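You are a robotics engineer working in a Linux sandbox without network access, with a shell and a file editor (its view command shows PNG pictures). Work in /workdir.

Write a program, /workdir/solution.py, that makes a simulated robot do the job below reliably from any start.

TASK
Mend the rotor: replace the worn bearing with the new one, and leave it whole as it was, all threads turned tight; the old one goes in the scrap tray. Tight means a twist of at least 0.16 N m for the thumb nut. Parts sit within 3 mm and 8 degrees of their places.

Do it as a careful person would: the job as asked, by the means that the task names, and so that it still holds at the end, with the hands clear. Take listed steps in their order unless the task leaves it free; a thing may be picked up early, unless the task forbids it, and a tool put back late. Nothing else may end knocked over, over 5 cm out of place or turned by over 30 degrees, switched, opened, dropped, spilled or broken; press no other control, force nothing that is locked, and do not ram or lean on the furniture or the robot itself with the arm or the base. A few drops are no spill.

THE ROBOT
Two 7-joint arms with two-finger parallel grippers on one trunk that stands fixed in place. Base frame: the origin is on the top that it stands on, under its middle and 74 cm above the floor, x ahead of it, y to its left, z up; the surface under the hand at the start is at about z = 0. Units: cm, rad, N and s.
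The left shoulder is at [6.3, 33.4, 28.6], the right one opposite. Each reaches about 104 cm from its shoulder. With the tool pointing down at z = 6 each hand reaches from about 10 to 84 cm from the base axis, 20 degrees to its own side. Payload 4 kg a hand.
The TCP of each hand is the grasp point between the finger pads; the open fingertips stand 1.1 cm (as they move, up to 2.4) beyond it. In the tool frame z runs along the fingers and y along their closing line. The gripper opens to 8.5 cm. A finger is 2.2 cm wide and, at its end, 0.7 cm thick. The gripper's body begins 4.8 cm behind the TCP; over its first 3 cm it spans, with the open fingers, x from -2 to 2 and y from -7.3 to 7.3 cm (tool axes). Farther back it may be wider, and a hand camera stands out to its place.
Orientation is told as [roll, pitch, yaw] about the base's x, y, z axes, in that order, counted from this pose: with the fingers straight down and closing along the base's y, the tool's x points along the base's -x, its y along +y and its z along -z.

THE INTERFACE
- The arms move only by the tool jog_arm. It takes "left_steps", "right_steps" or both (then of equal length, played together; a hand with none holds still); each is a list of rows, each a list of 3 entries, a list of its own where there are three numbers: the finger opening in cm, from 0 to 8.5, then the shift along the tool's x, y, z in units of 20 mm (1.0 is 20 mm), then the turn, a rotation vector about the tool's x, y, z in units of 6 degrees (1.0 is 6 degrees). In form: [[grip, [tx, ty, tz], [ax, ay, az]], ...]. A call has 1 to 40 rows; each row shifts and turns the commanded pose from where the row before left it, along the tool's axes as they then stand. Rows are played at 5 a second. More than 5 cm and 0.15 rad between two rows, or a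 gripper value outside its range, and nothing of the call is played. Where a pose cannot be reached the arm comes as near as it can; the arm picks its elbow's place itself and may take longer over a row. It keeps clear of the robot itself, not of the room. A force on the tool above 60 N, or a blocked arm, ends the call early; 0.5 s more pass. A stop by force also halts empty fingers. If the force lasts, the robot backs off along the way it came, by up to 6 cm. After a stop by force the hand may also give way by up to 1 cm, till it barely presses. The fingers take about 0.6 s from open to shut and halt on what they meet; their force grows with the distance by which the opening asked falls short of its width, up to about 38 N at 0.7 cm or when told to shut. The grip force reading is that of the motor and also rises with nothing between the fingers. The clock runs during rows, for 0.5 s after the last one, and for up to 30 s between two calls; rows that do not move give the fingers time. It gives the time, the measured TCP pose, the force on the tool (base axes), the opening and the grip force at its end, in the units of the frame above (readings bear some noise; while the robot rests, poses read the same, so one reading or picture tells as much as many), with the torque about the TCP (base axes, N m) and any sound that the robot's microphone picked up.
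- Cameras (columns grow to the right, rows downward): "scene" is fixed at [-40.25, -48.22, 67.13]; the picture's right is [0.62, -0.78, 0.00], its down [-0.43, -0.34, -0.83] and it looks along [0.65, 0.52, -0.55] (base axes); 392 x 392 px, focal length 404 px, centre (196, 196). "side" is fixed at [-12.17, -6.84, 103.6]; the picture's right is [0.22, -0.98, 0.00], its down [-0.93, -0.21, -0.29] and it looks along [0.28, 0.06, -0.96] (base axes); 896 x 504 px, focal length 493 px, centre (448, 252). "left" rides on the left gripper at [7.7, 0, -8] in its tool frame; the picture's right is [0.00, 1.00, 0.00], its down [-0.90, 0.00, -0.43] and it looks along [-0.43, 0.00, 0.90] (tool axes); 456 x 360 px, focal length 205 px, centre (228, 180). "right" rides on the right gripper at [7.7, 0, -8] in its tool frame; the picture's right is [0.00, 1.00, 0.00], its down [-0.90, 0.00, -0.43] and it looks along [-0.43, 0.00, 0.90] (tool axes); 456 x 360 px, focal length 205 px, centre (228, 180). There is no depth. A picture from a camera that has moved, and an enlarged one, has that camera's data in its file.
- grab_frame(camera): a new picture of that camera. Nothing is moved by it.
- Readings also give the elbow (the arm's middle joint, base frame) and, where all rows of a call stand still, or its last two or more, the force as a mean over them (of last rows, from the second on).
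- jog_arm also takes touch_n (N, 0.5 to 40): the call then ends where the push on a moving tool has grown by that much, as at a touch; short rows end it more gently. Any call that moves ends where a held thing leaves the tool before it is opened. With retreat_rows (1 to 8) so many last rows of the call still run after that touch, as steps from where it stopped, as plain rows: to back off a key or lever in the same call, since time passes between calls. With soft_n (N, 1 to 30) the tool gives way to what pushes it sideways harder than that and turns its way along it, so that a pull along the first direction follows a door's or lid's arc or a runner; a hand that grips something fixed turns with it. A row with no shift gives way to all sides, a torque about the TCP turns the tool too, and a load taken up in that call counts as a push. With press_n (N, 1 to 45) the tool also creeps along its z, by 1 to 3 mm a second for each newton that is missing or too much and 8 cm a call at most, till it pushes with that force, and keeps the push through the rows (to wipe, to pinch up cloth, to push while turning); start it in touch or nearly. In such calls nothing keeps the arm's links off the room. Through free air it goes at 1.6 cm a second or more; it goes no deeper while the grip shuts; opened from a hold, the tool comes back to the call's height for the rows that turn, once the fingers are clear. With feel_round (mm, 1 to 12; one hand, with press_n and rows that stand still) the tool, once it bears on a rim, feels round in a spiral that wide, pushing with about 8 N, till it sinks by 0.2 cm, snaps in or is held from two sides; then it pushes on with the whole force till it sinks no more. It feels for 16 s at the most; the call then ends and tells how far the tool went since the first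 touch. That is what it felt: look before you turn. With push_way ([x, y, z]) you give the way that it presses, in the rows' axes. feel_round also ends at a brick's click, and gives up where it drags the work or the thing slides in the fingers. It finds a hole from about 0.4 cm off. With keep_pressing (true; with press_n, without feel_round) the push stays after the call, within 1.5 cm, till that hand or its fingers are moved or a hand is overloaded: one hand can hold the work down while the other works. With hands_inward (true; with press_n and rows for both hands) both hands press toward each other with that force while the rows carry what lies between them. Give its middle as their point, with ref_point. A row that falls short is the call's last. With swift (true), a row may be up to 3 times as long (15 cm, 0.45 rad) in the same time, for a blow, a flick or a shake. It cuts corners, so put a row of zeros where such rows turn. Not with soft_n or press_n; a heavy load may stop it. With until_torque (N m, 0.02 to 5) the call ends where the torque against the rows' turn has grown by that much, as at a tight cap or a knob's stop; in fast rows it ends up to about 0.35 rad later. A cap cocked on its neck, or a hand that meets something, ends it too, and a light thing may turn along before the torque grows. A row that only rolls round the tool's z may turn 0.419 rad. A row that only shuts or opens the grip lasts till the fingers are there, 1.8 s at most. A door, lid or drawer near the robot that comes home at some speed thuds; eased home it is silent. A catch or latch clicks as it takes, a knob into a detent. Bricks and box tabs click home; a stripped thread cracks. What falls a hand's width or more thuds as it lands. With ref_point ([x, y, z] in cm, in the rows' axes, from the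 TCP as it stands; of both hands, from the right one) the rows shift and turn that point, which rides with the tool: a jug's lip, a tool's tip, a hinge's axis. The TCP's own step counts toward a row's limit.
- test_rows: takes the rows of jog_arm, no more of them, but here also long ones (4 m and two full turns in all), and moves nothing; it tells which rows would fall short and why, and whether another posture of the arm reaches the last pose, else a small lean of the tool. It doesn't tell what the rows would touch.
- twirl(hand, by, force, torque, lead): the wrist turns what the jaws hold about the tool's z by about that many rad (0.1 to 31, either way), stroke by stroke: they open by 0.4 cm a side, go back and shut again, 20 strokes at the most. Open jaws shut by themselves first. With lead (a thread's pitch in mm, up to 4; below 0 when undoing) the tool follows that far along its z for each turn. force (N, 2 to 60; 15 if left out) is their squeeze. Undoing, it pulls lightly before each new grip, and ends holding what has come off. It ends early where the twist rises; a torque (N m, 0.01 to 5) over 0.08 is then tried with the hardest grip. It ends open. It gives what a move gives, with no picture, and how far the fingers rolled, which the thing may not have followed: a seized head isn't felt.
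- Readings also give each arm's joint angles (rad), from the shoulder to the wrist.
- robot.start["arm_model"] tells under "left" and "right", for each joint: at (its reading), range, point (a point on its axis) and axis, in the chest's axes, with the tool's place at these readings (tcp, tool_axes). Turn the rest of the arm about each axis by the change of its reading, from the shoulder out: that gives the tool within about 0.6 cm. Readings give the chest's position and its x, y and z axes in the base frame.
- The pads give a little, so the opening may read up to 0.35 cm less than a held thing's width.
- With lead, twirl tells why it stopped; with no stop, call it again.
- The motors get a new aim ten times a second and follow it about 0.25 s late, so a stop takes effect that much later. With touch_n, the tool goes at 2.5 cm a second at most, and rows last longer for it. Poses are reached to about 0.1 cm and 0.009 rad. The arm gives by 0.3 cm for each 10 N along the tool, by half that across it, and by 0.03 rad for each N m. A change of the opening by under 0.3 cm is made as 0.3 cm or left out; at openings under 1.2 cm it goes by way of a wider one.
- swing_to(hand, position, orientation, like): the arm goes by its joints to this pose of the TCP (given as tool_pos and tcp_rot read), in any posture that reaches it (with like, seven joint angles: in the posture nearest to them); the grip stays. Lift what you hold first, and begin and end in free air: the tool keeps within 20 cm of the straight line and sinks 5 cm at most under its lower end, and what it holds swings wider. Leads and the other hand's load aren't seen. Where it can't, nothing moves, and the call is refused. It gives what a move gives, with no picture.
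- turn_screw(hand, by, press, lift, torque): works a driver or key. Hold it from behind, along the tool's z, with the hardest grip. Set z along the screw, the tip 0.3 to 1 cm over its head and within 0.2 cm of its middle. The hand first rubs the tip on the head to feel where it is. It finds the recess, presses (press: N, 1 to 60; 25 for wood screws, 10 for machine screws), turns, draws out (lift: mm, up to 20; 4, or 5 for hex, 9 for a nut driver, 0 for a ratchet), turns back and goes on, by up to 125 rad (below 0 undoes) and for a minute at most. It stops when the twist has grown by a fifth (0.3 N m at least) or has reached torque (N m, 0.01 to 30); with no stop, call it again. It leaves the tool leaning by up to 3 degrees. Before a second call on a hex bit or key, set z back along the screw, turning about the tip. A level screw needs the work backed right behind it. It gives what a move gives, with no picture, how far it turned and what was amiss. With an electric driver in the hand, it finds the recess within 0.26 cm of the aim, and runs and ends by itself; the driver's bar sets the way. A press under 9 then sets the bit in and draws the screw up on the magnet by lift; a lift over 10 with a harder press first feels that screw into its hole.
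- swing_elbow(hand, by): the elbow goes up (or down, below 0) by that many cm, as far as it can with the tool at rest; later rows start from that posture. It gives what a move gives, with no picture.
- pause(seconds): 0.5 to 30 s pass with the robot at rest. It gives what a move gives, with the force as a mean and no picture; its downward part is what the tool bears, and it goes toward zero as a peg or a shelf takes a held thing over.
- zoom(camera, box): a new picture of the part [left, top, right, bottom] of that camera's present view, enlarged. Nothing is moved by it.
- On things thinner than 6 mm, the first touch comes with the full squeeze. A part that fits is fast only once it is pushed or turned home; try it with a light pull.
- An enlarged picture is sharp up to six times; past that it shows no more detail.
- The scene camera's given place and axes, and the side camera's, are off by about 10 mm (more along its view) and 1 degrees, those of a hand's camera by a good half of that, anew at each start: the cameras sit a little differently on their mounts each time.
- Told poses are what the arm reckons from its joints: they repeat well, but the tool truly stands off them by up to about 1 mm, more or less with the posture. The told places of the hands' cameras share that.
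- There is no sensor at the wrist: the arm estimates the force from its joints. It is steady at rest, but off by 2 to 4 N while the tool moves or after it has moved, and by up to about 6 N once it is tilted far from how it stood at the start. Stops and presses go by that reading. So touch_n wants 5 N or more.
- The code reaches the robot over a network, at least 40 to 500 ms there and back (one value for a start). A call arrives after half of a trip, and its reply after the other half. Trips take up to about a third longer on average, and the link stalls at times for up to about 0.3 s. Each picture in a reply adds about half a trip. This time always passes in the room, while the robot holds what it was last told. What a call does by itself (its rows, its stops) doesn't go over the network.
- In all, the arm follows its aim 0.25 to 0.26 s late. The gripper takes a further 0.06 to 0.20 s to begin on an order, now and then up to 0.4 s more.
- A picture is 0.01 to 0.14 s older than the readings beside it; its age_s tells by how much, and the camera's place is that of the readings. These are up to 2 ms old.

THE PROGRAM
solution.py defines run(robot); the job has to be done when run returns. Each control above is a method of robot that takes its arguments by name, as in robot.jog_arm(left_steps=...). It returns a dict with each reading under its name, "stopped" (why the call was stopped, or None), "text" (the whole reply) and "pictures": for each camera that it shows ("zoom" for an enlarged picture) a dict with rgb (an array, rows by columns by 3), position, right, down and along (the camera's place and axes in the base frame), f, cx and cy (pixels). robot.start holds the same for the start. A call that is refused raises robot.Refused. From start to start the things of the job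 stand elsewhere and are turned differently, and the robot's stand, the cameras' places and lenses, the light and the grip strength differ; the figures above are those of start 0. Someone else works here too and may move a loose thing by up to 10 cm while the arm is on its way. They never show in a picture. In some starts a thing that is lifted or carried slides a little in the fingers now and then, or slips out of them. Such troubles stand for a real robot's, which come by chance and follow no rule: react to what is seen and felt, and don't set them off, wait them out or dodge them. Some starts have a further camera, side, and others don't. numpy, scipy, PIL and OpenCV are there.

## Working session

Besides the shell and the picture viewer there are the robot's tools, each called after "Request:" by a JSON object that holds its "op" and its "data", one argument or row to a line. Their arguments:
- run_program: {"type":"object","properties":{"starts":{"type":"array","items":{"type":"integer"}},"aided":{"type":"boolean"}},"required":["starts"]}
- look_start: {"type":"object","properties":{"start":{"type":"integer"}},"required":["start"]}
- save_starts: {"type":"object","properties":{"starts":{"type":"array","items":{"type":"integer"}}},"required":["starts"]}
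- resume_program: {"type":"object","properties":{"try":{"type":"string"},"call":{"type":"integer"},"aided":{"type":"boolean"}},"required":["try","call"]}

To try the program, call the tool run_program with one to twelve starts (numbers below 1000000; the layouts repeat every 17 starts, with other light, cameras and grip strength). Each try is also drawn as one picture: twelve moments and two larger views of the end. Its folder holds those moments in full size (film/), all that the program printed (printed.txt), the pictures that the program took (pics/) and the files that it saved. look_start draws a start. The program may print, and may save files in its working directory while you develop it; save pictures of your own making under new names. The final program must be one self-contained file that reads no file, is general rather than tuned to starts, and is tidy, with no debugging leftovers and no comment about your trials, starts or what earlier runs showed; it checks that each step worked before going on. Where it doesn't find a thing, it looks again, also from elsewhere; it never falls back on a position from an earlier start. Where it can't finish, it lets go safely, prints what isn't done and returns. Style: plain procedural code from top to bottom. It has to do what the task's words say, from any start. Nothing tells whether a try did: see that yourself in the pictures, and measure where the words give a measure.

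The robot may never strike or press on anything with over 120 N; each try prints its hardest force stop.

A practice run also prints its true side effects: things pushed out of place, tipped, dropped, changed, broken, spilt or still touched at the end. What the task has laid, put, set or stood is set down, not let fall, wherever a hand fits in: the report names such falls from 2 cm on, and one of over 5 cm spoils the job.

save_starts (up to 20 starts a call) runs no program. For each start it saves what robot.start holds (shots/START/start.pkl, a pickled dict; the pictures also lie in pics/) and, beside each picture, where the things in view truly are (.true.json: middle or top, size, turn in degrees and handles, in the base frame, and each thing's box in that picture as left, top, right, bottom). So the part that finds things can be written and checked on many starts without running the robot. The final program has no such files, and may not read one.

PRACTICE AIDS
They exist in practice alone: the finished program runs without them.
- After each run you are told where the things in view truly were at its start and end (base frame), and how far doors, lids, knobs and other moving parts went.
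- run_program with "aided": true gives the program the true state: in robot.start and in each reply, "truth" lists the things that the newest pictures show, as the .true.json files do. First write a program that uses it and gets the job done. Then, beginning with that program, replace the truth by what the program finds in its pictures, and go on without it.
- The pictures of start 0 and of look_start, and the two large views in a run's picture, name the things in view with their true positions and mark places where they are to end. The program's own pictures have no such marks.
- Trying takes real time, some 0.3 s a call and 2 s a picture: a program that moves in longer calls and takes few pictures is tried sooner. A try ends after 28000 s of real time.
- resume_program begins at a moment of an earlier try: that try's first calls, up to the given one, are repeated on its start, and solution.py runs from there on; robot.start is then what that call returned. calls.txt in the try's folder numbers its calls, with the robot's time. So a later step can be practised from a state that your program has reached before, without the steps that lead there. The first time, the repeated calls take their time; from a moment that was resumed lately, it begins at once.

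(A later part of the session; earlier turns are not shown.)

```bash
cd /workdir; sed -n 330,620p src/d_job.py
```

```text
        if undo_nut(job) if name == NUT and on_spindle(job, place) else pick(job, name):
            del job.places[name]
            return
        if attempt or not on_spindle(job, place):
            locate(job, name, [place.face], place.yaw)
    raise Stuck(f"the {name} can't be gripped")


def set_down(job, place, skip):
    """Set the held part down at a place; tells whether it came to rest there."""
    hold = job.held
    yaw = approach(job, hold, place.face, yaws_for(hold, place), skip, 3.3)
    if yaw is None or not -0.5 < lower(job, hold_pose(hold, place.face, yaw)[0][2]) < PARTS[hold.name].bite:
        return False
    let_go(job)
    rise(job)
    return True


def lay_aside(job):
    """Lay the held part on the table, where it can be taken in the way that is needed next."""
    name = job.held.name
    if job.held is not job.holds[name]:
        job.spots.pop(name, None)
    for _ in range(4):
        if name not in job.spots:
            choose_spot(job, name)
        if set_down(job, job.spots[name], [name]):
            return True
        taken = job.spots.pop(name).face
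        grid = level_grid(job.spindle, MAP_HALF, MAP_STEP)
        job.bare_room = np.minimum(job.bare_room, np.maximum(np.linalg.norm(grid - taken, axis=-1) - 6, 0))
    raise Stuck(f"the {name} can't be laid down")


def scrap(job):
    """Lay the held bearing in the tray; tells whether it is seen to lie there."""
    locate(job, TRAY, [job.places[TRAY].face])
    job.holds[WORN] = choose_hold(job, WORN, tray_place(job), [])
    if job.held is not job.holds[WORN] or not set_down(job, tray_place(job), []):
        return False
    laid = job.places[WORN].face
    locate(job, TRAY, [laid])
    tray = job.places[TRAY]
    face = find_face(job, job.overviews[-1], WORN, tray_place(job).face, 5)
    if face is not None and (abs((face - tray.face) @ heading(tray.yaw + np.array([0, 90])).T) < TRAY_HALF - 1.5).all():
        return True
    locate(job, WORN, [laid])
    return False


def centre_over_spindle(job, yaws):
    """Bring the held part over the spindle by sight; tells whether it still sits in the fingers as it should."""
    hold = job.held
    if hold is not job.holds[hold.name] or approach(job, hold, job.seats[hold.name].face, yaws, [ROTOR], 99) is None:
        return False
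    expected = job.pos + job.axes @ hold.offset
    face = find_face(job, close_up(job, expected, PARTS[hold.name].radius + 1), hold.name, expected, 1.0)
    if face is None or np.linalg.norm(face - expected) > 0.3:
        return False
    goal = at_height(job.spindle, SPINDLE_TOP + PARTS[hold.name].height + 0.8)
    return shift(job, goal - (face + expected) / 2, step=2.0)


def slide_on(job, face, slack):
    """Slide the held part down the spindle, feeling round if it is held up; tells whether its top got to face."""
    height = hold_pose(job.held, face, 0)[0][2]
    if lower(job, height) > slack:
        shift(job, 0, press_n=8, feel_round=3, push_way=(-UP @ job.axes).tolist())
        read_pose(job)
        lower(job, height)
    return -0.5 < job.pos[2] - height < slack


def mount(job):
    """Put the held part on its seat; tells whether it got there. A hold that keeps failing is given up."""
    hold, seat = job.held, job.seats[job.held.name]
    job.holds[hold.name] = choose_hold(job, hold.name, seat, [ROTOR])
    if centre_over_spindle(job, yaws_for(hold, seat)) and slide_on(job, seat.face, 0.6):
        let_go(job)
        return rise(job)
    hold.dislike += DETOUR / 2 + 1
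    job.holds[hold.name] = choose_hold(job, hold.name, seat, [ROTOR])
    return False


def find_again(job):
    """Look for the part that has slipped from the fingers, unless it must have slid back down the spindle."""
    name, yaw = job.held.name, yaw_and_tilt(job.axes)[0] - job.held.skew
    print(f"The {name} has slipped from the fingers.")
    last = SimpleNamespace(face=job.pos + job.axes @ job.held.offset, yaw=yaw)
    job.held = None
    set_fingers(job, 6.0)
    if on_spindle(job, last) and last.face[2] < SPINDLE_TOP + PARTS[name].height + 1:
        job.places[name] = SimpleNamespace(face=job.seats[name].face, yaw=yaw)
    else:
        locate(job, name, [last.face], yaw)


def carry(job, name, deliver):
    """Take a part and deliver it. After a slip it is looked for, after a miss laid down, and then taken anew."""
    for _ in range(8):
        try:
            take(job, name)
            if deliver(job):
                return
            if job.held:
                lay_aside(job)
        except Slipped:
            find_again(job)
    raise Stuck(f"the {name} didn't get to its place")


# ---------------------------------------------------------------- the nut

def turn_hand(job, face, start, end, **guards):
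    """Turn the hand about the spindle between two yaws; a held nut follows its thread. Tells the yaw reached."""
    hold = job.holds[NUT]
    lead = PITCH / 360 if job.held else 0
    yaws = np.linspace(start, end, int(abs(end - start) / (8 if hold.tilt else 14)) + 2)
    poses = [hold_pose(hold, face + UP * lead * (yaw - start), yaw) for yaw in yaws]
    if not move(job, poses, turn=0.145 if hold.tilt else 0.4, **guards):
        end = (start + end) / 2 + wrapped(yaw_and_tilt(job.axes)[0] - (start + end) / 2)
    face += UP * lead * (end - start)
    return end


def nut_is_free(job):
    """Pull lightly at the held nut."""
    pos, before = job.pos, reading(job, "contact_force")[2]
    shift(job, 0.35 * UP, still=2)
    free = reading(job, "contact_force")[2] > min(before, 0) - 5
    free = free and shift(job, 0.8 * UP, step=0.3, touch_n=10)
    if not free:
        move(job, [(pos, job.axes)])
    return free


def undo_nut(job):
    """Turn the nut off stroke by stroke and keep hold of it; tells whether the fingers found it."""
    hold, (first, last) = job.holds[NUT], job.stroke
    face = job.seats[NUT].face + UP * PITCH * job.nut_turns
    job.opening = hold.width + FINGER_GAP
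    if approach(job, hold, face, (first + last) / 2, [ROTOR], 2.0) is None:
        raise Stuck("the hand can't get at the nut")
    turn_hand(job, face + 2 * UP, (first + last) / 2, first)
    move(job, [hold_pose(hold, face, first)], step=0.5, touch_n=9)
    while job.nut_turns < 10:
        if not grip(job, hold):
            return False
        yaw = turn_hand(job, face, first, last)
        job.nut_turns += (yaw - first) / 360
        if nut_is_free(job):
            return True
        let_go(job)
        turn_hand(job, face, yaw, first)
    raise Stuck("the nut doesn't come off")


def start_nut(job):
    """Set the held nut on the spindle and turn it until the thread has caught; tells whether it has."""
    hold, (first, last) = job.held, job.stroke
    if not centre_over_spindle(job, last):
        return False
    for _ in range(1 + int(720 / (last - first))):
        if not slide_on(job, job.seats[NUT].face + UP * PITCH * job.nut_turns, 0.35):
            return False
        shift(job, -0.2 * UP)
        yaw = turn_hand(job, job.pos + job.axes @ hold.offset, last, first, until_torque=0.5)
        shift(job, 0.2 * UP)
        if not nut_is_free(job):
            let_go(job)
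            return True
        turn_hand(job, job.pos + job.axes @ hold.offset, yaw, last)
    return False


def tighten_nut(job):
    """Run the nut down and nip it up until it is felt to bear a firm twist."""
    hold, (first, last) = job.holds[NUT], job.stroke
    face = at_height(job.spindle, job.places[NUT].face[2])
    yaw = (first + last) / 2 + wrapped(yaw_and_tilt(job.axes)[0] - (first + last) / 2)
    turns, nips, firm = 0, 0, 0
    while turns < job.nut_turns + 2:
        if yaw < first + 8:
            yaw = turn_hand(job, face, yaw, last)
        if not grip(job, hold):
            raise Stuck("the nut can't be gripped")
        goal = yaw - 8 if nips else first
        guards = {} if nips else {"until_torque": float(np.clip(reading(job, "grasp_force") / 100, 0.22, 0.35))}
        reached = turn_hand(job, face, yaw, goal, still=2, **guards)
        face[2] = max(face[2], SPINDLE_TOP)
        turns, yaw, twist = turns + (yaw - reached) / 360, reached, reading(job, "moment")[2]
        let_go(job)
        twist -= reading(job, "moment")[2]
        firm += twist > 0.22
        if firm >= 2:
            return
        if twist > 0.15 or reached != goal:
            nips = 5
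        elif nips:
            nips -= 1
            firm *= nips > 0
    raise Stuck("the nut isn't felt to be tight")


def check_rotor(job):
    """Look whether the nut is down where it was and both arms point as they did."""
    face = job.seats[NUT].face
    view = look_down(job, job.spindle, 24, back=-4)
    if view:
        seen = find_face(job, close_up(job, face, 3), NUT, face, 1.0)
        if seen is None or np.linalg.norm(seen - face) > 0.2:
            raise Stuck("the nut isn't seen down on its seat")
        for name in (RINSE, WASH):
            seat = job.seats[name]
            if abs(arm_yaw(job, [view], name, seat.face, seat.yaw, 20) - seat.yaw) > 7:
                raise Stuck(f"the {name} doesn't point as it did")


# ---------------------------------------------------------------- the job

def new_job(robot):
    start = robot.start
    job = SimpleNamespace(robot=robot, reply=start, hand="right", held=None, bumps=0, bases={}, senses={}, parked={},
                          lenses={}, white={}, mount_fault={}, overviews=[], big_room=None, bare_room=None, table=[],
                          edges=[], spindle=None, places={}, seats={}, spots={}, reserved={}, holds={}, stroke=None,
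                          nut_turns=0.0, fixed_cameras=[name for name in ("scene", "side") if name in start["pictures"]])
    for hand in ("left", "right"):
        use_hand(job, hand)
        model, lens = start["arm_model"][hand], make_view(job, start["pictures"][hand], hand)
        job.bases[hand] = at_height(np.add(model["point"][0], start["chest position"]), 0)
        job.senses[hand] = np.sign(model["axis"][0][2])
        lens.origin, lens.axes = job.axes.T @ (lens.origin - job.pos), job.axes.T @ lens.axes
        job.lenses[hand] = lens
    return job


def get_ready(job):
    views = [make_view(job, picture, camera) for camera, picture in job.robot.start["pictures"].items()]
    find_rotor(job, views)
    job.first_guesses = {name: best_spots(job, views, name) for name in (NEW, TRAY)}
    for hand in sorted(job.bases, key=lambda hand: hand_cost(job, hand)):
        change_hands(job, hand)
        try:
            survey(job)
            return plan(job)
        except Stuck as trouble:
            print(f"With the {hand} hand {trouble}.")
            job.spots.clear()
            job.holds.clear()
    raise Stuck("neither hand can do the job")


def give_up(job):
    """Lay down what is in the hand, if there is room for it, and draw the hand back."""
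    job.bumps = min(job.bumps, 3)
    try:
        if job.held:
            lay_aside(job)
    except Slipped:
        job.held = None
    except Stuck:
        print(f"The {job.held.name} stays in the hand.")
    with suppress(Stuck, Slipped):
        rise(job)


def run(robot):
    job = new_job(robot)
    steps = [("find the things and plan", get_ready)]
    steps += [(f"take off the {name}", carry, name, lay_aside) for name in STACK]
    steps += [(f"put the {WORN} in the {TRAY}", carry, WORN, scrap)]
    steps += [(f"fit the {name}", carry, name, mount) for name in [NEW] + STACK[:0:-1]]
    steps += [("start the thumb nut", carry, NUT, start_nut), ("tighten the thumb nut", tighten_nut),
              ("check the rotor", check_rotor)]
    for index, (_, action, *details) in enumerate(steps):
        try:
            action(job, *details)
        except (Stuck, Slipped, robot.Refused) as trouble:
            print(f"Stopped: {str(trouble) or 'a part has slipped'}.")
            print("Not done:", "; ".join(step[0] for step in steps[index:]) + ".")
            give_up(job)
            return
    print("The rotor is mended and the worn bearing lies in the scrap tray.")
```

```bash
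cd /workdir; cat src/b_see.py; cat dev/tail.py; cat build.sh; cat dev/lg.sh dev/mk.sh
```

```text
# ---------------------------------------------------------------- pictures

def make_view(job, picture, camera):
    """A picture in neutral colours, with its camera's pose as it is told."""
    rgb = picture["rgb"].astype(np.float32)
    if camera not in job.white:
        lit = rgb[(rgb.min(-1) > 25) & (rgb.max(-1) < 245)]
        job.white[camera] = np.median(lit.mean(1, keepdims=True) / lit, 0).astype(np.float32)
    return SimpleNamespace(rgb=rgb * job.white[camera], camera=camera, origin=np.array(picture["position"], float),
                           axes=np.column_stack([picture["right"], picture["down"], picture["along"]]),
                           f=picture["f"], centre=np.array([picture["cx"], picture["cy"]], float))


def camera_pose(job, view):
    """The camera's pose, set right by what is known of how it sits on its mount."""
    fault = job.mount_fault.get(view.camera, np.zeros(6))
    return view.origin + view.axes @ fault[:3], view.axes @ Rotation.from_rotvec(fault[3:]).as_matrix()


def project(job, view, points):
    origin, axes = camera_pose(job, view)
    local = (points - origin) @ axes
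    return view.centre + view.f * local[..., :2] / np.maximum(local[..., 2:], 1e-3)


def back_project(job, view, pixels, height):
    origin, axes = camera_pose(job, view)
    rays = (pixels - view.centre) / view.f @ axes[:, :2].T + axes[:, 2]
    return origin + rays * (height - origin[2]) / np.minimum(rays[..., 2:], -1e-3)


def sample(job, view, image, points):
    """The image's values at a two-dimensional array of points; zero out of view."""
    pixels = np.clip(project(job, view, points) - 0.5, -9, 9999).astype(np.float32)
    return cv2.remap(image, pixels[..., 0], pixels[..., 1], cv2.INTER_LINEAR)


def level_grid(middle, half, step):
    ticks = np.arange(-round(half / step), round(half / step) + 1) * step
    x, y = np.meshgrid(ticks, ticks)
    return middle + np.stack([x, y, 0 * x], -1)


def grab(job, camera=None):
    camera = camera or job.hand
    return make_view(job, job.robot.grab_frame(camera=camera)["pictures"][camera], camera)


def close_up(job, point, half):
    """An enlarged picture of the hand's camera that spans so many cm to each side of the point."""
    lens = job.lenses[job.hand]
    local = (job.axes.T @ (point - job.pos) - lens.origin) @ lens.axes
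    middle = lens.centre + lens.f * local[:2] / local[2]
    span = lens.f * (half + 0.8) * np.linalg.norm(local) / local[2] ** 2
    box = np.r_[np.maximum(middle - span, 0), np.minimum(middle + span, 2 * lens.centre)]
    if min(box[2:] - box[:2]) < 20:
        return grab(job)
    return make_view(job, job.robot.zoom(camera=job.hand, box=[int(v) for v in box])["pictures"]["zoom"], job.hand)


def coloured(rgb, colour):
    hue, saturation, value = np.moveaxis(cv2.cvtColor(rgb / 255, cv2.COLOR_RGB2HSV), -1, 0)
    low, high = HUES[colour]
    pale = 0.5 if colour in ("red", "blue") else 0.25
    return ((hue - low) % 360 < high - low) & (saturation > pale) & (value * saturation > 0.06)


def colour_spots(job, view, name):
    """(doubt, place) of the patches that have the thing's colour and size and aren't printed on paper."""
    part = PARTS.get(name, SimpleNamespace(colour="red", radius=5.5, height=TRAY_RIM))
    top = part.top if name == NUT else part.height
    depth = 1.0 if name == NUT else part.height
    mask = coloured(view.rgb, part.colour)
    grey = view.rgb.mean(-1)
    patches, _ = ndimage.label(ndimage.binary_dilation(mask, iterations=2))
    spots = []
    for index in np.nonzero(np.bincount(patches[mask], minlength=1) >= 12)[0]:
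        patch = mask & (patches == index)
        middle = np.argwhere(patch).mean(0)[::-1] + 0.5
        place = at_height(back_project(job, view, middle, top - depth / 2), top)
        if np.hypot(*place[:2]) > 75:
            continue
        rim = place + part.radius * heading(np.arange(0, 360, 20))
        outline = project(job, view, np.vstack([rim, rim - depth * UP])).astype(np.float32)
        size = patch.sum() / (0.9 * cv2.contourArea(cv2.convexHull(outline)))
        away = ndimage.distance_transform_edt(~patch) / np.ptp(outline[:, 0])
        around = grey[(away > 0.2) & (away < (0.4 if name == TRAY else 1.2))]
        paper = np.mean(around > 1.25 * view.rgb[patch].max(1).mean())
        if 0.25 < size < 1.6 and paper < 0.7:
            spots.append((abs(np.log(size)) + 1.5 * paper, place))
    return sorted(spots, key=lambda spot: spot[0])


def slopes(image):
    """Gradients of the three colours' logarithms, as complex numbers."""
    logs = np.log(image + 15)
    return sum(unit * ndimage.gaussian_filter(logs, (1.2, 1.2, 0), order=order)
               for unit, order in ((1, (0, 1, 0)), (1j, (1, 0, 0))))


def fit_rims(slope, rims, middle, scale):
    """Refine the middle and the scale of circles with these radii (pixels) to the steepest slopes near them."""
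    rays = heading(np.arange(0, 360, 5))[:, :2]
    for window in (5, 3):
        shifts, terms, misses = np.linspace(-window, window, 31), [], []
        for rim in rims:
            probes = (middle + rays[:, None] * (scale * rim + shifts)[:, None]).astype(np.float32)
            across = sum(cv2.remap(np.float32(values), probes[..., 0], probes[..., 1], cv2.INTER_LINEAR)
                         * rays[:, axis, None, None] for axis, values in enumerate((slope.real, slope.imag)))
            strength = np.linalg.norm(across, axis=-1)
            peak = strength.argmax(1)
            seen = (peak > 0) & (peak < 30) & (strength.max(1) > 0.012)
            terms.append(np.column_stack([rays, np.full(len(rays), rim)])[seen])
            misses.append(shifts[peak][seen])
        terms, misses = np.vstack(terms), np.concatenate(misses)
        change = optimize.least_squares(lambda x: terms @ x - misses, np.zeros(3), loss="cauchy", f_scale=0.7).x
        middle, scale = middle + change[:2], scale + change[2]
    return middle, scale


def find_face(job, view, name, guess, search):
    """The middle of the part's top face, from its two round edges, within so many cm of the guess; or None.

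    It is taken to be as high as the guess, unless a close look shows it clearly larger or smaller than that.
    """
    part, close = PARTS[name], search < 2
    scales = np.arange(0.92, 1.19, 0.02) if close else [1.0]
    step = max(0.025, 0.5 * np.linalg.norm(guess - view.origin) / view.f)
    size = int(scales[-1] * part.rims[0] / step) + 6
    grid = level_grid(guess, search + size * step, step)
    image = sample(job, view, view.rgb, grid)
    slope = slopes(image)
    edges = (slope ** 2).sum(-1)
    edges /= abs(edges) + 0.015 ** 2
    spokes = level_grid(np.zeros(3), size * step, step) @ [1, 1j, 0] + 1e-9
    face = (abs(spokes) > part.rims[1]) & (abs(spokes) < part.rims[0])
    tint = coloured(image, part.colour) if part.colour else ~sum(coloured(image, c) for c in HUES).astype(bool)
    tinted = signal.fftconvolve(tint, face / face.sum(), "valid") > 0.6
    scores = []
    for scale in scales:
        rings = [np.exp(-0.5 * ((abs(spokes) - scale * rim) / (1.6 * step)) ** 2) for rim in part.rims]
        fits = [signal.fftconvolve(edges, ring / ring.sum() * spokes.conj() / spokes, "valid").real for ring in rings]
        scores.append(np.sqrt(np.maximum(fits, 0).prod(0)) * tinted - abs(scale - 1) / 2)
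    if np.max(scores) < (0.28 if close else 0.4):
        return None
    index, row, column = np.unravel_index(np.argmax(scores), np.shape(scores))
    middle, scale = fit_rims(slope, part.rims / step, np.array([column, row]) + size, scales[index])
    face, origin = grid[0, 0] + step * np.append(middle, 0), camera_pose(job, view)[0]
    return origin + (face - origin) / scale if close and abs(scale - 1) > 0.05 else face


def arm_yaw(job, views, name, face, guess=0, span=90):
    """The yaw at which a spray arm with its hub there stands out best from what is beside it."""
    part = PARTS[name]
    yaws = guess + np.arange(-span - 4, span + 4.1, 0.5)
    stations = np.linspace(4, part.reach - 1.2, 18)
    girth = part.girth - (0.025 * (stations - 4) if name == WASH else 0 * stations)
    stations, girth = np.r_[stations, -stations], np.r_[girth, girth]
    axis = face - UP * part.height / 2 + heading(yaws)[:, None] * stations[:, None]
    across = heading(yaws + 90)[:, None]
    score = np.zeros(len(yaws))
    for view in views:
        logs = np.log(view.rgb.mean(-1) + 15)
        for side in (-1, 1):
            inner, outer = (sample(job, view, logs, axis + side * across * (girth + shift)[:, None])
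                            for shift in (-0.4, 0.45))
            score += np.where((inner > 0) & (outer > 0), np.clip(inner - outer, -0.3, 0.3), 0).sum(1)
        if name == RINSE:
            brass = cv2.GaussianBlur(np.float32(coloured(view.rgb, "brown")), (0, 0), 1)
            nozzles = face + heading(yaws)[:, None] * np.array([-11.5, -6.5, 6.5, 11.5])[:, None]
            score += 4 * sample(job, view, brass, nozzles).sum(1)
    return yaws[8:-8][ndimage.gaussian_filter1d(score, 2)[8:-8].argmax()]


def tray_outline(job, view, guess):
    """The tray's place and yaw, if most of its rim shows near the guess."""
    grid = level_grid(at_height(guess, TRAY_RIM), 22, 0.2)
    red = coloured(sample(job, view, view.rgb, grid), "red")
    spokes, best = level_grid(np.zeros(3), 9, 0.2), (0.6, None)
    for yaw in range(0, 180, 3):
        beyond = (abs(spokes @ heading(yaw + np.array([0, 90])).T) - TRAY_HALF).max(-1)
        rim, around = (beyond > -1) & (beyond < 0), (beyond > 0) & (beyond < 1)
        fit = signal.fftconvolve(red, rim / rim.sum() - around / around.sum(), "same")
        if fit.max() > best[0]:
            best = fit.max(), SimpleNamespace(face=grid.reshape(-1, 3)[fit.argmax()], yaw=yaw)
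    return best[1]


def table_votes(job, view):
    """For each cell of the map: 1 if this view shows bare table there, -1 if something else, 0 if it is hidden."""
    grid = level_grid(job.spindle, MAP_HALF, MAP_STEP)
    origin, axes = camera_pose(job, view)
    fingers = hand_spheres(view.opening)
    spheres = [np.column_stack([view.pos + fingers[:, :3] @ view.tool.T, fingers[:, 3] + 0.5])[fingers[:, 2] > -8]]
    rods = [(MAST_FOOT, MAST_HEAD, 2.4), (*MAST_BAR, 3.0)] + [(base, base + 50 * UP, 5) for base in job.bases.values()]
    spheres += [np.column_stack([np.linspace(first, last, 50), np.full(50, radius)]) for first, last, radius in rods]
    hidden = np.zeros(view.rgb.shape[:2], np.uint8)
    for *middle, radius in np.vstack(spheres):
        depth = (middle - origin) @ axes[:, 2]
        if depth > 0.5 * np.linalg.norm(middle - origin):
            spot = project(job, view, np.array(middle))
            cv2.circle(hidden, (int(spot[0]), int(spot[1])), int(1.2 * view.f * radius / depth), 1, -1)
    shown = sample(job, view, 1 - np.float32(hidden), grid) > 0.99
    shown &= np.linalg.norm(grid - origin, axis=-1) < 2 * origin[2]
    image = sample(job, view, cv2.GaussianBlur(view.rgb, (0, 0), 1), grid) + 5
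    near = shown & (np.linalg.norm(grid - at_height(origin, 0), axis=-1) < 30)
    tone = np.log(image / np.percentile(image[near], 40, axis=0))
    return shown * np.where((tone.mean(-1) < 0.55) & (np.ptp(tone, axis=-1) < 0.25), 1, -1)


def room_around(cells):
    """Each cell's distance to the nearest of these."""
    return ndimage.distance_transform_edt(~cells) * MAP_STEP if cells.any() else np.full(cells.shape, 99.0)


def update_map(job):
    """From all views so far: how far each cell is from anything but bare table, and from big unknown things."""
    grid = level_grid(job.spindle, MAP_HALF, MAP_STEP)
    votes = sum(table_votes(job, view) for view in job.overviews)
    strange = (votes < 0) & (np.linalg.norm(grid - job.spindle, axis=-1) > 19)
    if TRAY in job.places:
        strange &= np.linalg.norm(grid - at_height(job.places[TRAY].face, 0), axis=-1) > 8
    cores = room_around(~strange) > 1.2
    patches, _ = ndimage.label(room_around(cores) < 5.5)
    big = np.zeros(cores.shape, np.uint8)
    for index in np.nonzero(np.bincount(patches[cores], minlength=1) * MAP_STEP ** 2 > 25)[0]:
        cv2.fillConvexPoly(big, cv2.convexHull(np.argwhere((cores & (patches == index)).T).astype(np.int32)), 1)
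    job.big_room = room_around(big > 0) - 1.5
    job.bare_room = np.minimum(room_around(votes <= 0), job.big_room)


def map_value(job, cells, points):
    index = (points[..., :2] - job.spindle[:2] + MAP_HALF) / MAP_STEP
    index = np.clip(np.round(index).astype(int), 0, len(cells) - 1)
    return cells[index[..., 1], index[..., 0]]




# ======== DEV ONLY ========
import time as _t, pickle as _pk, traceback as _tb
np.set_printoptions(precision=2, suppress=True, linewidth=200)
_S = SimpleNamespace(depth=0, truth={}, t0=_t.time(), n=0, job=None, clock=0)
_F = open('log.txt', 'w')
def _log(*a): print(f'{_S.clock:6.1f} #{_S.n:<4d}' + '  ' * _S.depth, *a, flush=True, file=_F)
def _short(v):
    if isinstance(v, SimpleNamespace):
        if hasattr(v, 'rgb'): return f'<view {v.camera}>'
        if hasattr(v, 'skew'): return f'<hold {v.name} t{v.tilt} a{v.along} s{v.skew}>'
        if hasattr(v, 'face'): return f'<place {v.face} {v.yaw:.1f}>'
    if isinstance(v, np.ndarray) and v.size > 6: return f'<{v.shape}>'
    if isinstance(v, list) and v and isinstance(v[0], tuple): return f'[{len(v)}]'
    if isinstance(v, list): return '[' + ','.join(_short(x) for x in v[:3]) + ']'
    if isinstance(v, tuple): return '(' + ','.join(_short(x) for x in v[:3]) + ')'
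    if isinstance(v, float): return f'{v:.2f}'
    if callable(v): return v.__name__
    return str(v)
def _true(name):
    t = _S.truth.get(name)
    return '' if not t else f"TRUE {t.get('centre', t.get('top'))} yaw {t['yaw']} tilt {t.get('tilt')}"
def _wrap(name, enter=False, extra=None):
    f = globals()[name]
    def g(job, *a, **k):
        _S.job = job
        txt = name + '(' + ', '.join(_short(x) for x in a) + ''.join(f', {x}={_short(y)}' for x, y in k.items()) + ')'
        if enter: _log(txt)
        _S.depth += 1
        try: r = f(job, *a, **k)
        finally: _S.depth -= 1
        if not enter or extra or r is not None: _log(('  end ' + name if enter else txt), '->', _short(r), extra(job, r, *a) if extra else '')
        return r
    g.__name__ = name; globals()[name] = g
def _state(job, *a):
    return f"p={reading(job,'tool_pos')} F={reading(job,'contact_force')} M={reading(job,'moment')} w={reading(job,'width')} g={reading(job,'grasp_force')} " + (_true(job.held.name) if job.held else '')
def _fit(j, s):
    nut = at_height(j.spindle, SPINDLE_TOP)
    return f'S={j.spindle[:2]} ' + ' '.join(str(np.round(100 * (back_project(j, v, p, SPINDLE_TOP) - nut)[:2]).astype(int)) for v, p in s) if len(s) > 7 else ''
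def _dump(job, *a):
    d = {k: v for k, v in vars(job).items() if k not in ('robot', 'reply')}
    d['reply'] = {k: v for k, v in job.reply.items() if k != 'pictures'}; d['truth'] = _S.truth
    _pk.dump(d, open('job.pkl', 'wb')); return ''
for _n in 'carry take pick locate find_again undo_nut start_nut tighten_nut check_rotor stand_aside scrap lay_aside mount'.split(): _wrap(_n, True)
_wrap('survey', True, lambda j, r: f"S={j.spindle} {_true(NUT)} fault={j.mount_fault[j.hand]*[1,1,1,100,100,100]} rinse {j.seats[RINSE].yaw} {_true(RINSE)} wash {j.seats[WASH].yaw} {_true(WASH)}" + _dump(j))
_wrap('update_map', False, _dump); _wrap('slide_on', True); _wrap('centre_over_spindle', False, _state); _wrap('plan', True, _dump)
_wrap('hand_cost'); _wrap('change_hands', True); _wrap('choose_hold'); _wrap('fit_camera', False, lambda j, r, s: _fit(j, s)); _wrap('feel_table'); _wrap('nut_is_free', False, _state)
_wrap('choose_strokes', False, lambda j, r: f'{_short(j.holds[NUT])} {np.array(j.stroke)}')
_wrap('choose_spot', False, lambda j, r, n: _short(j.spots[n]))
_wrap('find_face', False, lambda j, r, v, n, *a: _true(n)); _wrap('arm_yaw', False, lambda j, r, v, n, *a: _true(n))
_wrap('tray_outline', False, lambda j, r, *a: _true(TRAY))
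_wrap('lower', False, _state); _wrap('grip', False, _state); _wrap('turn_hand', False, lambda j, r, *a: _state(j) if j.held else '')
_wrap('let_go', False, lambda j, r: f"Mz={reading(j,'moment')[2]} " + ' '.join(f'{n}: {_true(n)}' for n, p in list(j.places.items())[-1:]))
_wrap('approach', False, lambda j, r, *a: f"q={reading(j,'joint angles')}")
class _Robot:
    def __init__(s, robot): s._r = robot; s.start = robot.start; s.Refused = robot.Refused; s._note(robot.start)
    def _note(s, r):
        _S.clock = r.get('clock', _S.clock)
        for t in r.get('truth', []) or []: _S.truth[t['name']] = t
    def __getattr__(s, name):
        def call(**k):
            try: r = getattr(s._r, name)(**k)
            except s.Refused as e: _log('   REFUSED', name, str(e)[:200]); raise
            _S.n += 1; s._note(r)
            ex = [l[:170] for l in r['text'].split('\n') if l and not l.startswith(('left_', 'right_', 'chest', 'clock', 'right joints', 'left joints', 'truth'))]
            if name == 'test_rows':
                if 'every row is in reach' not in r['text']: _log('   test:', r['text'][r['text'].find('('):][:110].replace('\n', ' '))
            elif name == 'swing_to':
                j = _S.job; h = j.hand
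                _log('   elbow', j.reply[h + '_elbow'], '->', r[h + '_elbow'], 'dp', np.subtract(r[h + '_tool_pos'], j.pos), 'dt', round(r['clock'] - j.reply['clock'], 1), np.array(j.reply[h + '_joint angles']), np.array(r[h + '_joint angles']), ex[:1])
            elif name in ('jog_arm', 'swing_to'):
                ex = [l for l in ex if 'as much as was asked' not in l and not l.startswith(('hardest press', 'stops so far'))]
                if ex: _log('   !!', name, ex)
            return r
        return call
_run = run
def run(robot):
    try: _run(_Robot(robot))
    except Exception: print(_tb.format_exc())
    _log('END real', round(_t.time() - _S.t0), 'cpu', round(_t.process_time()))
    for n in list(PARTS) + [TRAY]: _log(n, _true(n))
#!/bin/bash
cd /workdir; cat src/a_head.py src/b_see.py src/c_plan.py src/d_job.py > main.py
if [ "$1" = final ]; then cp main.py solution.py; else cat main.py dev/tail.py "$@" > solution.py; fi
python3 -m pyflakes main.py 2>/dev/null; python3 -c "import ast;ast.parse(open('solution.py').read())"; wc -l main.py
#!/bin/bash
# lg.sh RUN from to width
f=/workdir/runs/$1/log.txt
awk -v a=${2:-0} -v b=${3:-99999} '$1+0>=a && $1+0<=b' $f | sed -e 's/  \+/ /g; s/\[ /[/g; s/<hold /</g; s/TRUE/T/g; s/thumb nut/nut/g; s/rinse arm/rinse/g; s/wash arm/wash/g; s/slide ring/ring/g; s/ bearing//g; s/<view [a-z]*>, //; s/<(24,)>/all/; s/ tilt 0//; s/\. \]/]/g; s/the commanded pose is now the measured one//; s/-> None //' | cut -c1-${4:-190}
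#!/bin/bash
cd /workdir; for r in "$@"; do echo == $r; python3 dev/mock.py $r; grep "choose_spot\|choose_hold\|feel_t\|choose_str\|END" /tmp/log.txt | cut -c14-190 | sed 's/(\([a-z ]*\).*) ->/(\1)/; s/choose_//; s/None//' | awk '!s[$0]++' | tr -s ' '| tr '\n' ';'; echo; mkdir -p runs/mock_${r#*_}; cp /tmp/job.pkl runs/mock_${r#*_}/; done
```

```bash
cd /workdir; ls runs | grep 015; for r in runs/015*; do echo == $r; grep -c "" $r/log.txt; grep -n "leant on\|blocked\|force" $r/log.txt | cut -c1-220 | head -12; cat $r/printed.txt | head -8; done
```

```text
015_start10
015_start11
015_start12
015_start13
015_start14
015_start15
015_start16
015_start2
015_start20
015_start3
015_start4
015_start8
== runs/015_start10
351
Stopped: the hand can't get at the thumb nut.
Not done: start the thumb nut; tighten the thumb nut; check the rotor.
== runs/015_start11
386
The rotor is mended and the worn bearing lies in the scrap tray.
== runs/015_start12
481
The worn bearing has slipped from the fingers.
The rotor is mended and the worn bearing lies in the scrap tray.
== runs/015_start13
392
The rotor is mended and the worn bearing lies in the scrap tray.
== runs/015_start14
394
The rotor is mended and the worn bearing lies in the scrap tray.
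== runs/015_start15
397
The rotor is mended and the worn bearing lies in the scrap tray.
== runs/015_start16
431
The rotor is mended and the worn bearing lies in the scrap tray.
== runs/015_start2
311
Stopped: the hand can't get at the spacer.
Not done: fit the spacer; fit the slide ring; fit the rinse arm; start the thumb nut; tighten the thumb nut; check the rotor.
== runs/015_start20
281
Stopped: the wash arm is nowhere to be seen.
Not done: take off the wash arm; put the worn bearing in the scrap tray; fit the new bearing; fit the wash arm; fit the spacer; fit the slide ring; fit the rinse arm; start the thumb nut; tighten the thumb nut; check the rotor.
== runs/015_start3
372
82: 105.4 #105             !! jog_arm ['the left forearm leant on something, up to 32 N', 'stopped in row 6 (left hand): the arm was blocked (forearm on something outside); the commanded pose is now the measured one']
83: 106.6 #107             !! jog_arm ['the left forearm leant on something, up to 46 N', 'stopped in row 3 (left hand): the arm was blocked (forearm on something outside); the commanded pose is now the measured one']
84: 110.2 #109             !! jog_arm ['the left forearm leant on something, up to 10 N']
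229: 465.8 #292           !! jog_arm ['the left upper arm leant on something, up to 85 N', 'stopped in row 6 (left hand): the arm was blocked (upper arm on something outside); the commanded pose is now the measured one']
230: 468.4 #294           !! jog_arm ['the left upper arm leant on something, up to 10 N']
363: 680.0 #439             !! jog_arm ['the left forearm leant on something, up to 26 N', 'stopped in row 6 (left hand): the arm was blocked (forearm on something outside); the commanded pose is now the measured one']
Stopped: the hand keeps running into something.
Not done: fit the slide ring; fit the rinse arm; start the thumb nut; tighten the thumb nut; check the rotor.
== runs/015_start4
408
The rotor is mended and the worn bearing lies in the scrap tray.
== runs/015_start8
423
The rotor is mended and the worn bearing lies in the scrap tray.
```

View /workdir/runs/015_start3/film.png

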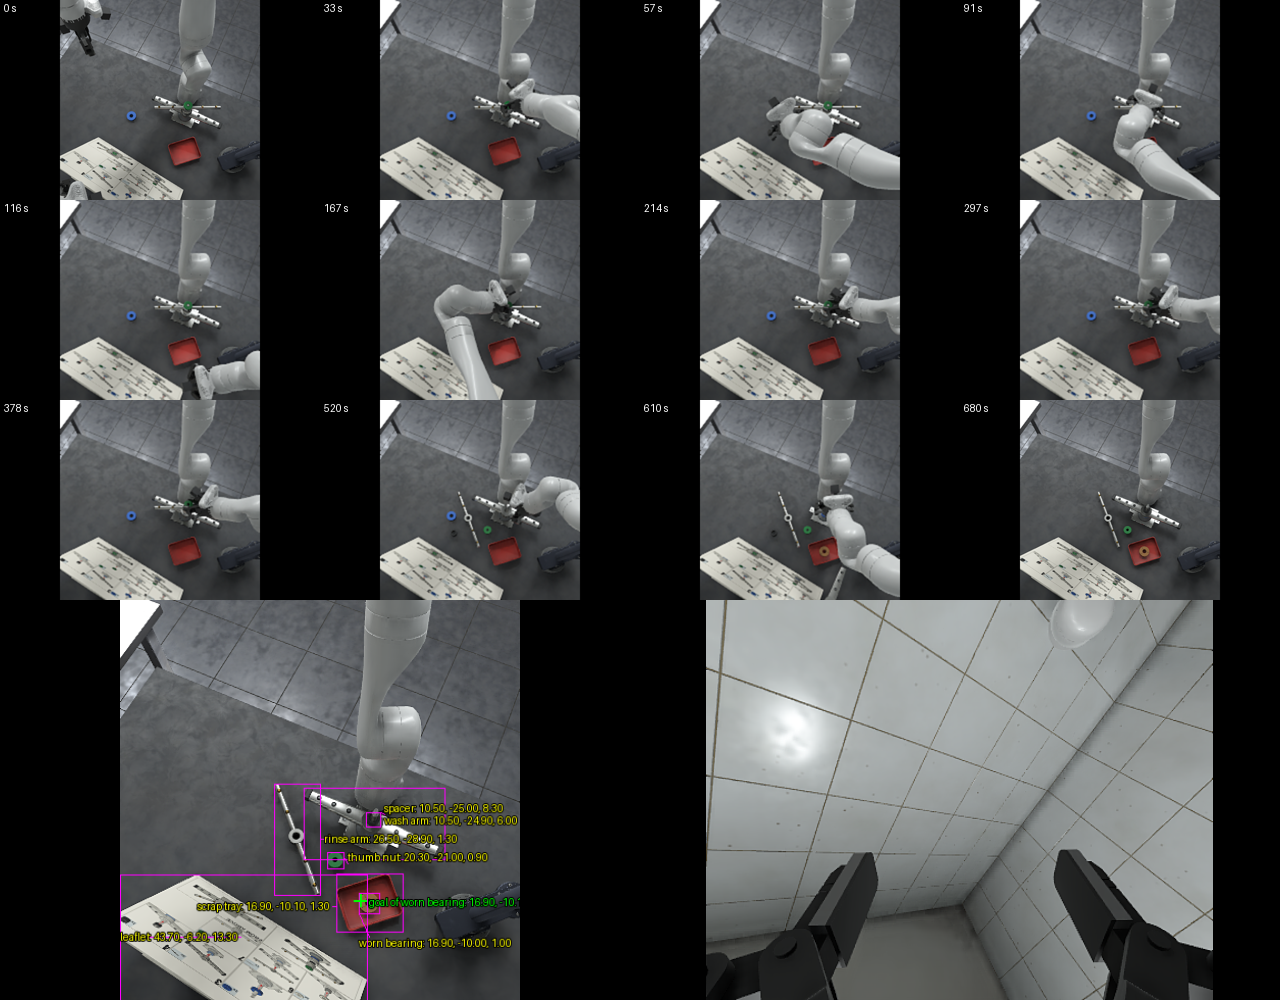

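```bash
cd /workdir; dev/lg.sh 015_start3 60 135 230; echo ....; dev/lg.sh 015_start3 455 480 230; echo ....; dev/lg.sh 015_start3 660 700 230
```

```text
 63.2 #49 elbow [-7.59, 12.4, 62.61] -> [2.01, 13.11, 65.39] dp [0.02 0.03 0] dt 2.6 [2.19 0.62 0.91 1.45 -0.28 1.23 -1.22] [1.79 0.5 0.22 1.44 0.12 1.2 -1.56] []
 66.7 #52 tray_outline([16.47 -9.76 2.6 ]) -> <place [16.87 -9.96 2.6 ] 177.0> T [16.9, -10.1, 1.3] yaw 177.0
 66.7 #52 update_map() 
 66.7 #53 approach(<wash t-15 a3.6 s0>, [10.48 -24.92 7.3 ], [-45.], [rotor]) -> -45.00 q=[1.66 0.44 0.44 1.55 -0.2 1.19 -2.28]
 66.7 #53 choose_hold(wash, <place [10.48 -24.92 7.3 ] -45.0>, [rotor]) -> <wash t-15 a3.6 s0> 
 66.7 #54 approach(<rinse t-30 a0 s202>, [10.48 -24.92 12.1 ], [182.5], [rotor]) -> 182.50 q=[1.66 0.44 0.44 1.55 -0.2 1.19 -2.28]
 66.7 #54 choose_hold(rinse, <place [10.48 -24.92 12.1 ] -19.5>, [rotor]) -> <rinse t-30 a0 s202> 
 66.7 #55 approach(<ring t-40 a0 s0>, [10.48 -24.92 10.1 ], all, [rotor]) -> 255.00 q=[1.66 0.44 0.44 1.55 -0.2 1.19 -2.28]
 66.7 #55 choose_hold(ring, <place [10.48 -24.92 10.1 ] 0.0>, [rotor]) -> <ring t-40 a0 s0> 
 66.7 #56 approach(<spacer t-40 a0 s0>, [10.48 -24.92 9.3 ], all, [rotor]) -> 255.00 q=[1.66 0.44 0.44 1.55 -0.2 1.19 -2.28]
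 66.7 #56 choose_hold(spacer, <place [10.48 -24.92 9.3 ] 0.0>, [rotor]) -> <spacer t-40 a0 s0> 
 66.7 #57 approach(<worn t-40 a0 s0>, [10.48 -24.92 4.7 ], all, [rotor]) -> 255.00 q=[1.66 0.44 0.44 1.55 -0.2 1.19 -2.28]
 66.7 #57 choose_hold(worn, <place [10.48 -24.92 4.7 ] 0.0>, [rotor]) -> <worn t-40 a0 s0> 
 66.7 #58 approach(<new t-40 a0 s0>, [10.48 -24.92 4.7 ], all, [rotor]) -> 255.00 q=[1.66 0.44 0.44 1.55 -0.2 1.19 -2.28]
 66.7 #58 choose_hold(new, <place [10.48 -24.92 4.7 ] 0.0>, [rotor]) -> <new t-40 a0 s0> 
 66.7 #59 approach(<nut t-30 a0 s0>, [10.48 -24.92 13.9 ], [-175.57 -155.57], [rotor]) -> -175.57 q=[1.66 0.44 0.44 1.55 -0.2 1.19 -2.28]
 66.7 #61 test: (row 17: the arm would meet the robot's body; short by 0.0 cm and 0.07 rad; no clear posture reaches the last 
 66.7 #63 approach(<nut t-40 a0 s0>, [10.48 -24.92 13.9 ], [-155.57 -135.57 -115.57 -95.57 -75.57], [rotor]) -> -115.57 q=[1.66 0.44 0.44 1.55 -0.2 1.19 -2.28]
 66.7 #65 test: (row 19: the arm would meet the robot's body; short by 0.1 cm and 0.105 rad; no clear posture reaches the last
 66.7 #67 test: (row 19: the arm would meet the robot's body; short by 0.1 cm and 0.105 rad; no clear posture reaches the last
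 66.7 #68 choose_strokes() <nut t-40 a0 s0> [-175.57 -55.57]
 75.4 #72 approach(<wash t-15 a3.6 s0>, [10.48 -24.92 7.3 ], [-45.], [rotor], 99) -> -45.00 q=[1.68 0.55 0.05 1.51 0.22 0.91 -0.97]
 75.4 #73 approach(<wash t-15 a3.6 s0>, [4.48 13.08 2.6 ], [150.], [wash]) -> 150.00 q=[1.68 0.55 0.05 1.51 0.22 0.91 -0.97]
 75.4 #73 choose_spot(wash) <place [4.48 13.08 2.6 ] 150.0>
 80.6 #76 elbow [16.09, 25.19, 68.7] -> [11.9, 24.51, 69.42] dp [0. 0.03 -0.06] dt 1.9 [0.71 0.32 -0.76 2.08 0.05 0.49 0.49] [1.02 0.26 -0.37 2.09 -0.26 0.5 0.79] []
 84.8 #78 elbow [25.71, 6.1, 54.29] -> [21.0, 5.09, 56.19] dp [-0.04 0.04 0.02] dt 1.7 [0.96 0.92 -0.63 1.05 -0.03 1.35 1.71] [1.1 0.86 -0.29 1.07 -0.3 1.37 1.87] []
 85.7 #79 approach(<rinse t-30 a0 s202>, [10.48 -24.92 12.1 ], [182.5], [rotor], 99) -> 182.50 q=[1.09 0.86 -0.29 1.07 -0.3 1.37 1.87]
 85.7 #80 approach(<rinse t-30 a0 s202>, [26.48 -28.92 2], [292.], [rinse]) -> 292.00 q=[1.09 0.86 -0.29 1.07 -0.3 1.37 1.87]
 85.7 #80 choose_spot(rinse) <place [26.48 -28.92 2] 90.0>
 89.2 #83 approach(<nut t-40 a0 s0>, [10.48 -24.92 13.9 ], all, [rotor], 99) -> 225.00 q=[0.94 0.62 -0.33 1.68 -0.74 0.71 1.71]
 89.2 #83 approach(<nut t-40 a0 s0>, [-7.52 -14.92 1.7 ], all, [nut]) q=[0.94 0.62 -0.33 1.68 -0.74 0.71 1.71]
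 91.3 #86 approach(<nut t-40 a0 s0>, [10.48 -24.92 13.9 ], all, [rotor], 99) -> 225.00 q=[0.95 0.62 -0.32 1.67 -0.73 0.72 1.69]
 91.3 #87 approach(<nut t-40 a0 s0>, [34.48 -20.92 1.7 ], all, [nut]) -> 345.00 q=[0.95 0.62 -0.32 1.67 -0.73 0.72 1.69]
 91.3 #87 feel_table([40.29 -18.75 1.7 ]) -> False 
 93.9 #90 approach(<nut t-40 a0 s0>, [10.48 -24.92 13.9 ], all, [rotor], 99) -> 225.00 q=[0.94 0.62 -0.33 1.68 -0.73 0.71 1.71]
 93.9 #91 approach(<nut t-40 a0 s0>, [32.48 -18.92 1.7 ], all, [nut]) -> 0.00 q=[0.94 0.62 -0.33 1.68 -0.73 0.71 1.71]
 93.9 #91 feel_table([38.29 -16.75 1.7 ]) -> False 
 96.0 #94 approach(<nut t-40 a0 s0>, [10.48 -24.92 13.9 ], all, [rotor], 99) -> 225.00 q=[0.95 0.61 -0.32 1.68 -0.73 0.71 1.69]
 96.0 #95 approach(<nut t-40 a0 s0>, [20.48 -20.92 1.7 ], all, [nut]) -> 285.00 q=[0.95 0.61 -0.32 1.68 -0.73 0.71 1.69]
 96.0 #95 choose_spot(nut) <place [20.48 -20.92 1.7 ] 0.0>
 98.2 #98 approach(<ring t-40 a0 s0>, [10.48 -24.92 10.1 ], all, [rotor], 99) -> 225.00 q=[0.94 0.62 -0.33 1.68 -0.73 0.71 1.71]
 98.2 #98 approach(<ring t-40 a0 s0>, [-7.52 -14.92 0.8 ], all, [ring]) q=[0.94 0.62 -0.33 1.68 -0.73 0.71 1.71]
 100.3 #101 approach(<ring t-40 a0 s0>, [10.48 -24.92 10.1 ], all, [rotor], 99) -> 225.00 q=[0.95 0.62 -0.32 1.68 -0.72 0.72 1.7 ]
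 100.3 #102 approach(<ring t-40 a0 s0>, [18.48 15.08 0.8 ], all, [ring]) -> 225.00 q=[0.95 0.62 -0.32 1.68 -0.72 0.72 1.7 ]
 105.4 #105 !! jog_arm ['the left forearm leant on something, up to 32 N', 'stopped in row 6 (left hand): the arm was blocked (forearm on something outside); ']
 106.6 #107 !! jog_arm ['the left forearm leant on something, up to 46 N', 'stopped in row 3 (left hand): the arm was blocked (forearm on something outside); ']
 110.2 #109 !! jog_arm ['the left forearm leant on something, up to 10 N']
 116.0 #111 elbow [13.2, 25.61, 69.39] -> [7.61, 25.72, 69.99] dp [-0. 0. 0.02] dt 2.5 [0.87 0.26 -0.77 2.23 0.95 0.93 -2.15] [1.42 0.18 -0.12 2.25 0.81 0.79 -1.99] ['hardest press of base, trunk or arm so far: 45 N']
 119.7 #113 approach(<ring t-30 a0 s0>, [24.57 17.36 0.8 ], all, [nut,rinse,ring], 2.00) -> 45.00 q=[1.45 0.63 0.19 2.42 0.78 0.5 -2.83]
 123.1 #115 lower(2.65) -> -0.03 p=[24.03 16.89 2.62] F=[1. -0.5 -1.6] M=[0.29 -0.15 -0.11] w=0.0 g=25.0 
 125.1 #116 feel_table([24.57 17.36 0.8 ]) -> True 
 132.8 #121 approach(<ring t-40 a0 s0>, [10.48 -24.92 10.1 ], all, [rotor], 99) -> 255.00 q=[1.04 0.48 -0.38 1.95 2.24 -0.19 -1.79]
 132.8 #122 approach(<ring t-40 a0 s0>, [18.48 15.08 0.8 ], all, [ring]) -> 225.00 q=[1.04 0.48 -0.38 1.95 2.24 -0.19 -1.79]
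 132.8 #122 choose_spot(ring) <place [18.48 15.08 0.8 ] 0.0>
....
 455.2 #285 elbow [18.99, 17.21, 65.31] -> [16.79, 16.79, 65.9] dp [0.02 -0.01 -0.03] dt 1.8 [0.91 0.52 -0.56 1.95 -0.45 0.12 0.94] [1.01 0.49 -0.41 1.95 -0.89 0.17 1.35] ['hardest press of base, trunk or arm so far: 45 N']
 456.2 #286 approach(<ring t-40 a0 s0>, [10.48 -24.92 10.1 ], all, [rotor], 3.20) -> 255.00 q=[0.87 0.64 -0.64 1.99 -0.9 -0.03 1.46]
 461.5 #289 grip(<ring t-40 a0 s0>) -> True p=[10.67 -24.13 11.91] F=[-1.5 1. -2.1] M=[-0.16 -0.19 0.18] w=4.0 g=33.7 T [10.4, -24.9, 9.7] yaw -45.0
 463.6 #290 end pick -> True 
 463.6 #290 lay_aside()
 465.8 #292 !! jog_arm ['the left upper arm leant on something, up to 85 N', 'stopped in row 6 (left hand): the arm was blocked (upper arm on something outside); ']
 468.4 #294 !! jog_arm ['the left upper arm leant on something, up to 10 N']
 470.6 #295 elbow [13.69, 14.67, 65.69] -> [5.9, 16.51, 67.3] dp [-0.02 -0.02 0.01] dt 2.2 [1.21 0.5 -0.68 2.02 -1.67 -0.75 1.22] [1.61 0.41 -0.13 2.03 -1.83 -0.49 1.3 ] ['hardest press of base, trunk or arm so far: 65 N']
 476.5 #298 approach(<ring t-40 a0 s0>, [18.48 15.08 0.8 ], all, [ring], 3.30) -> 60.00 q=[1.61 0.73 0.13 2.16 -2.76 -0.88 0.27]
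....
 661.2 #426 REFUSED swing_to it found no way there; nothing moved
 665.4 #428 elbow [3.1, 13.09, 65.5] -> [10.59, 15.5, 66.59] dp [-0.03 -0.03 0.04] dt 2.3 [1.75 0.49 0.6 1.98 -1.48 0.61 1.78] [1.34 0.44 0.04 1.96 -1.27 0.36 1.66] ['hardest press of base, trunk or arm so far: 65 N']
 666.2 #429 approach(<spacer t-40 a0 s0>, [10.48 -24.92 9.3 ], all, [rotor], 99) -> 255.00 q=[1.35 0.44 0.04 1.96 -1.27 0.36 1.66]
 666.2 #430 find_face(spacer, [10.45 -24.94 18.4 ], 1.00) -> [10.45 -24.96 18.4 ] T [10.4, -25.0, 17.5] yaw -44.0
 667.5 #431 centre_over_spindle(all) -> True p=[10.75 -23.99 17.78] F=[-1.2 0.2 -1.8] M=[-0.12 -0.04 0.16] w=2.68 g=34.2 T [10.5, -24.9, 15.7] yaw -44.0
 667.5 #431 slide_on([10.48 -24.92 9.3 ], 0.60)
 673.1 #433 lower(10.43) -> -0.07 p=[10.74 -24.11 10.36] F=[-0.8 1.1 -1.5] M=[-0.23 0.1 0.05] w=2.68 g=33.6 T [10.5, -25.0, 8.3] yaw -44.0
 673.1 #433 end slide_on -> True 
 674.1 #434 let_go() Mz=0.06 spacer: T [10.5, -25.0, 8.3] yaw -44.0
 675.8 #435 end mount -> True 
 675.8 #435 carry(ring, mount)
 675.8 #435 take(ring)
 675.8 #435 pick(ring)
 675.8 #436 approach(<ring t-40 a0 s0>, [18.42 15.09 0.83], all, [ring]) -> 225.00 q=[1.37 0.44 0.07 1.97 -1.3 0.37 1.69]
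 675.8 #436 choose_hold(ring, <place [18.42 15.09 0.83] 59.9>, [ring]) -> <ring t-40 a0 s0> 
 680.0 #439 !! jog_arm ['the left forearm leant on something, up to 26 N', 'stopped in row 6 (left hand): the arm was blocked (forearm on something outside); ']
 680.0 #439 END real 2046 cpu 13
 680.0 #439 nut T [20.3, -21.0, 0.9] yaw -58.0
 680.0 #439 rinse T [26.5, -28.9, 1.3] yaw 91.0
 680.0 #439 ring T [18.4, 15.1, 0.4] yaw 120.0
 680.0 #439 spacer T [10.5, -25.0, 8.3] yaw -44.0
 680.0 #439 wash T [10.5, -24.9, 6.0] yaw -45.0
 680.0 #439 worn T [16.9, -10.0, 1.0] yaw 18.0
 680.0 #439 new T [10.5, -24.8, 4.1] yaw -122.0
 680.0 #439 scrap tray T [16.9, -10.1, 1.3] yaw 177.0
```

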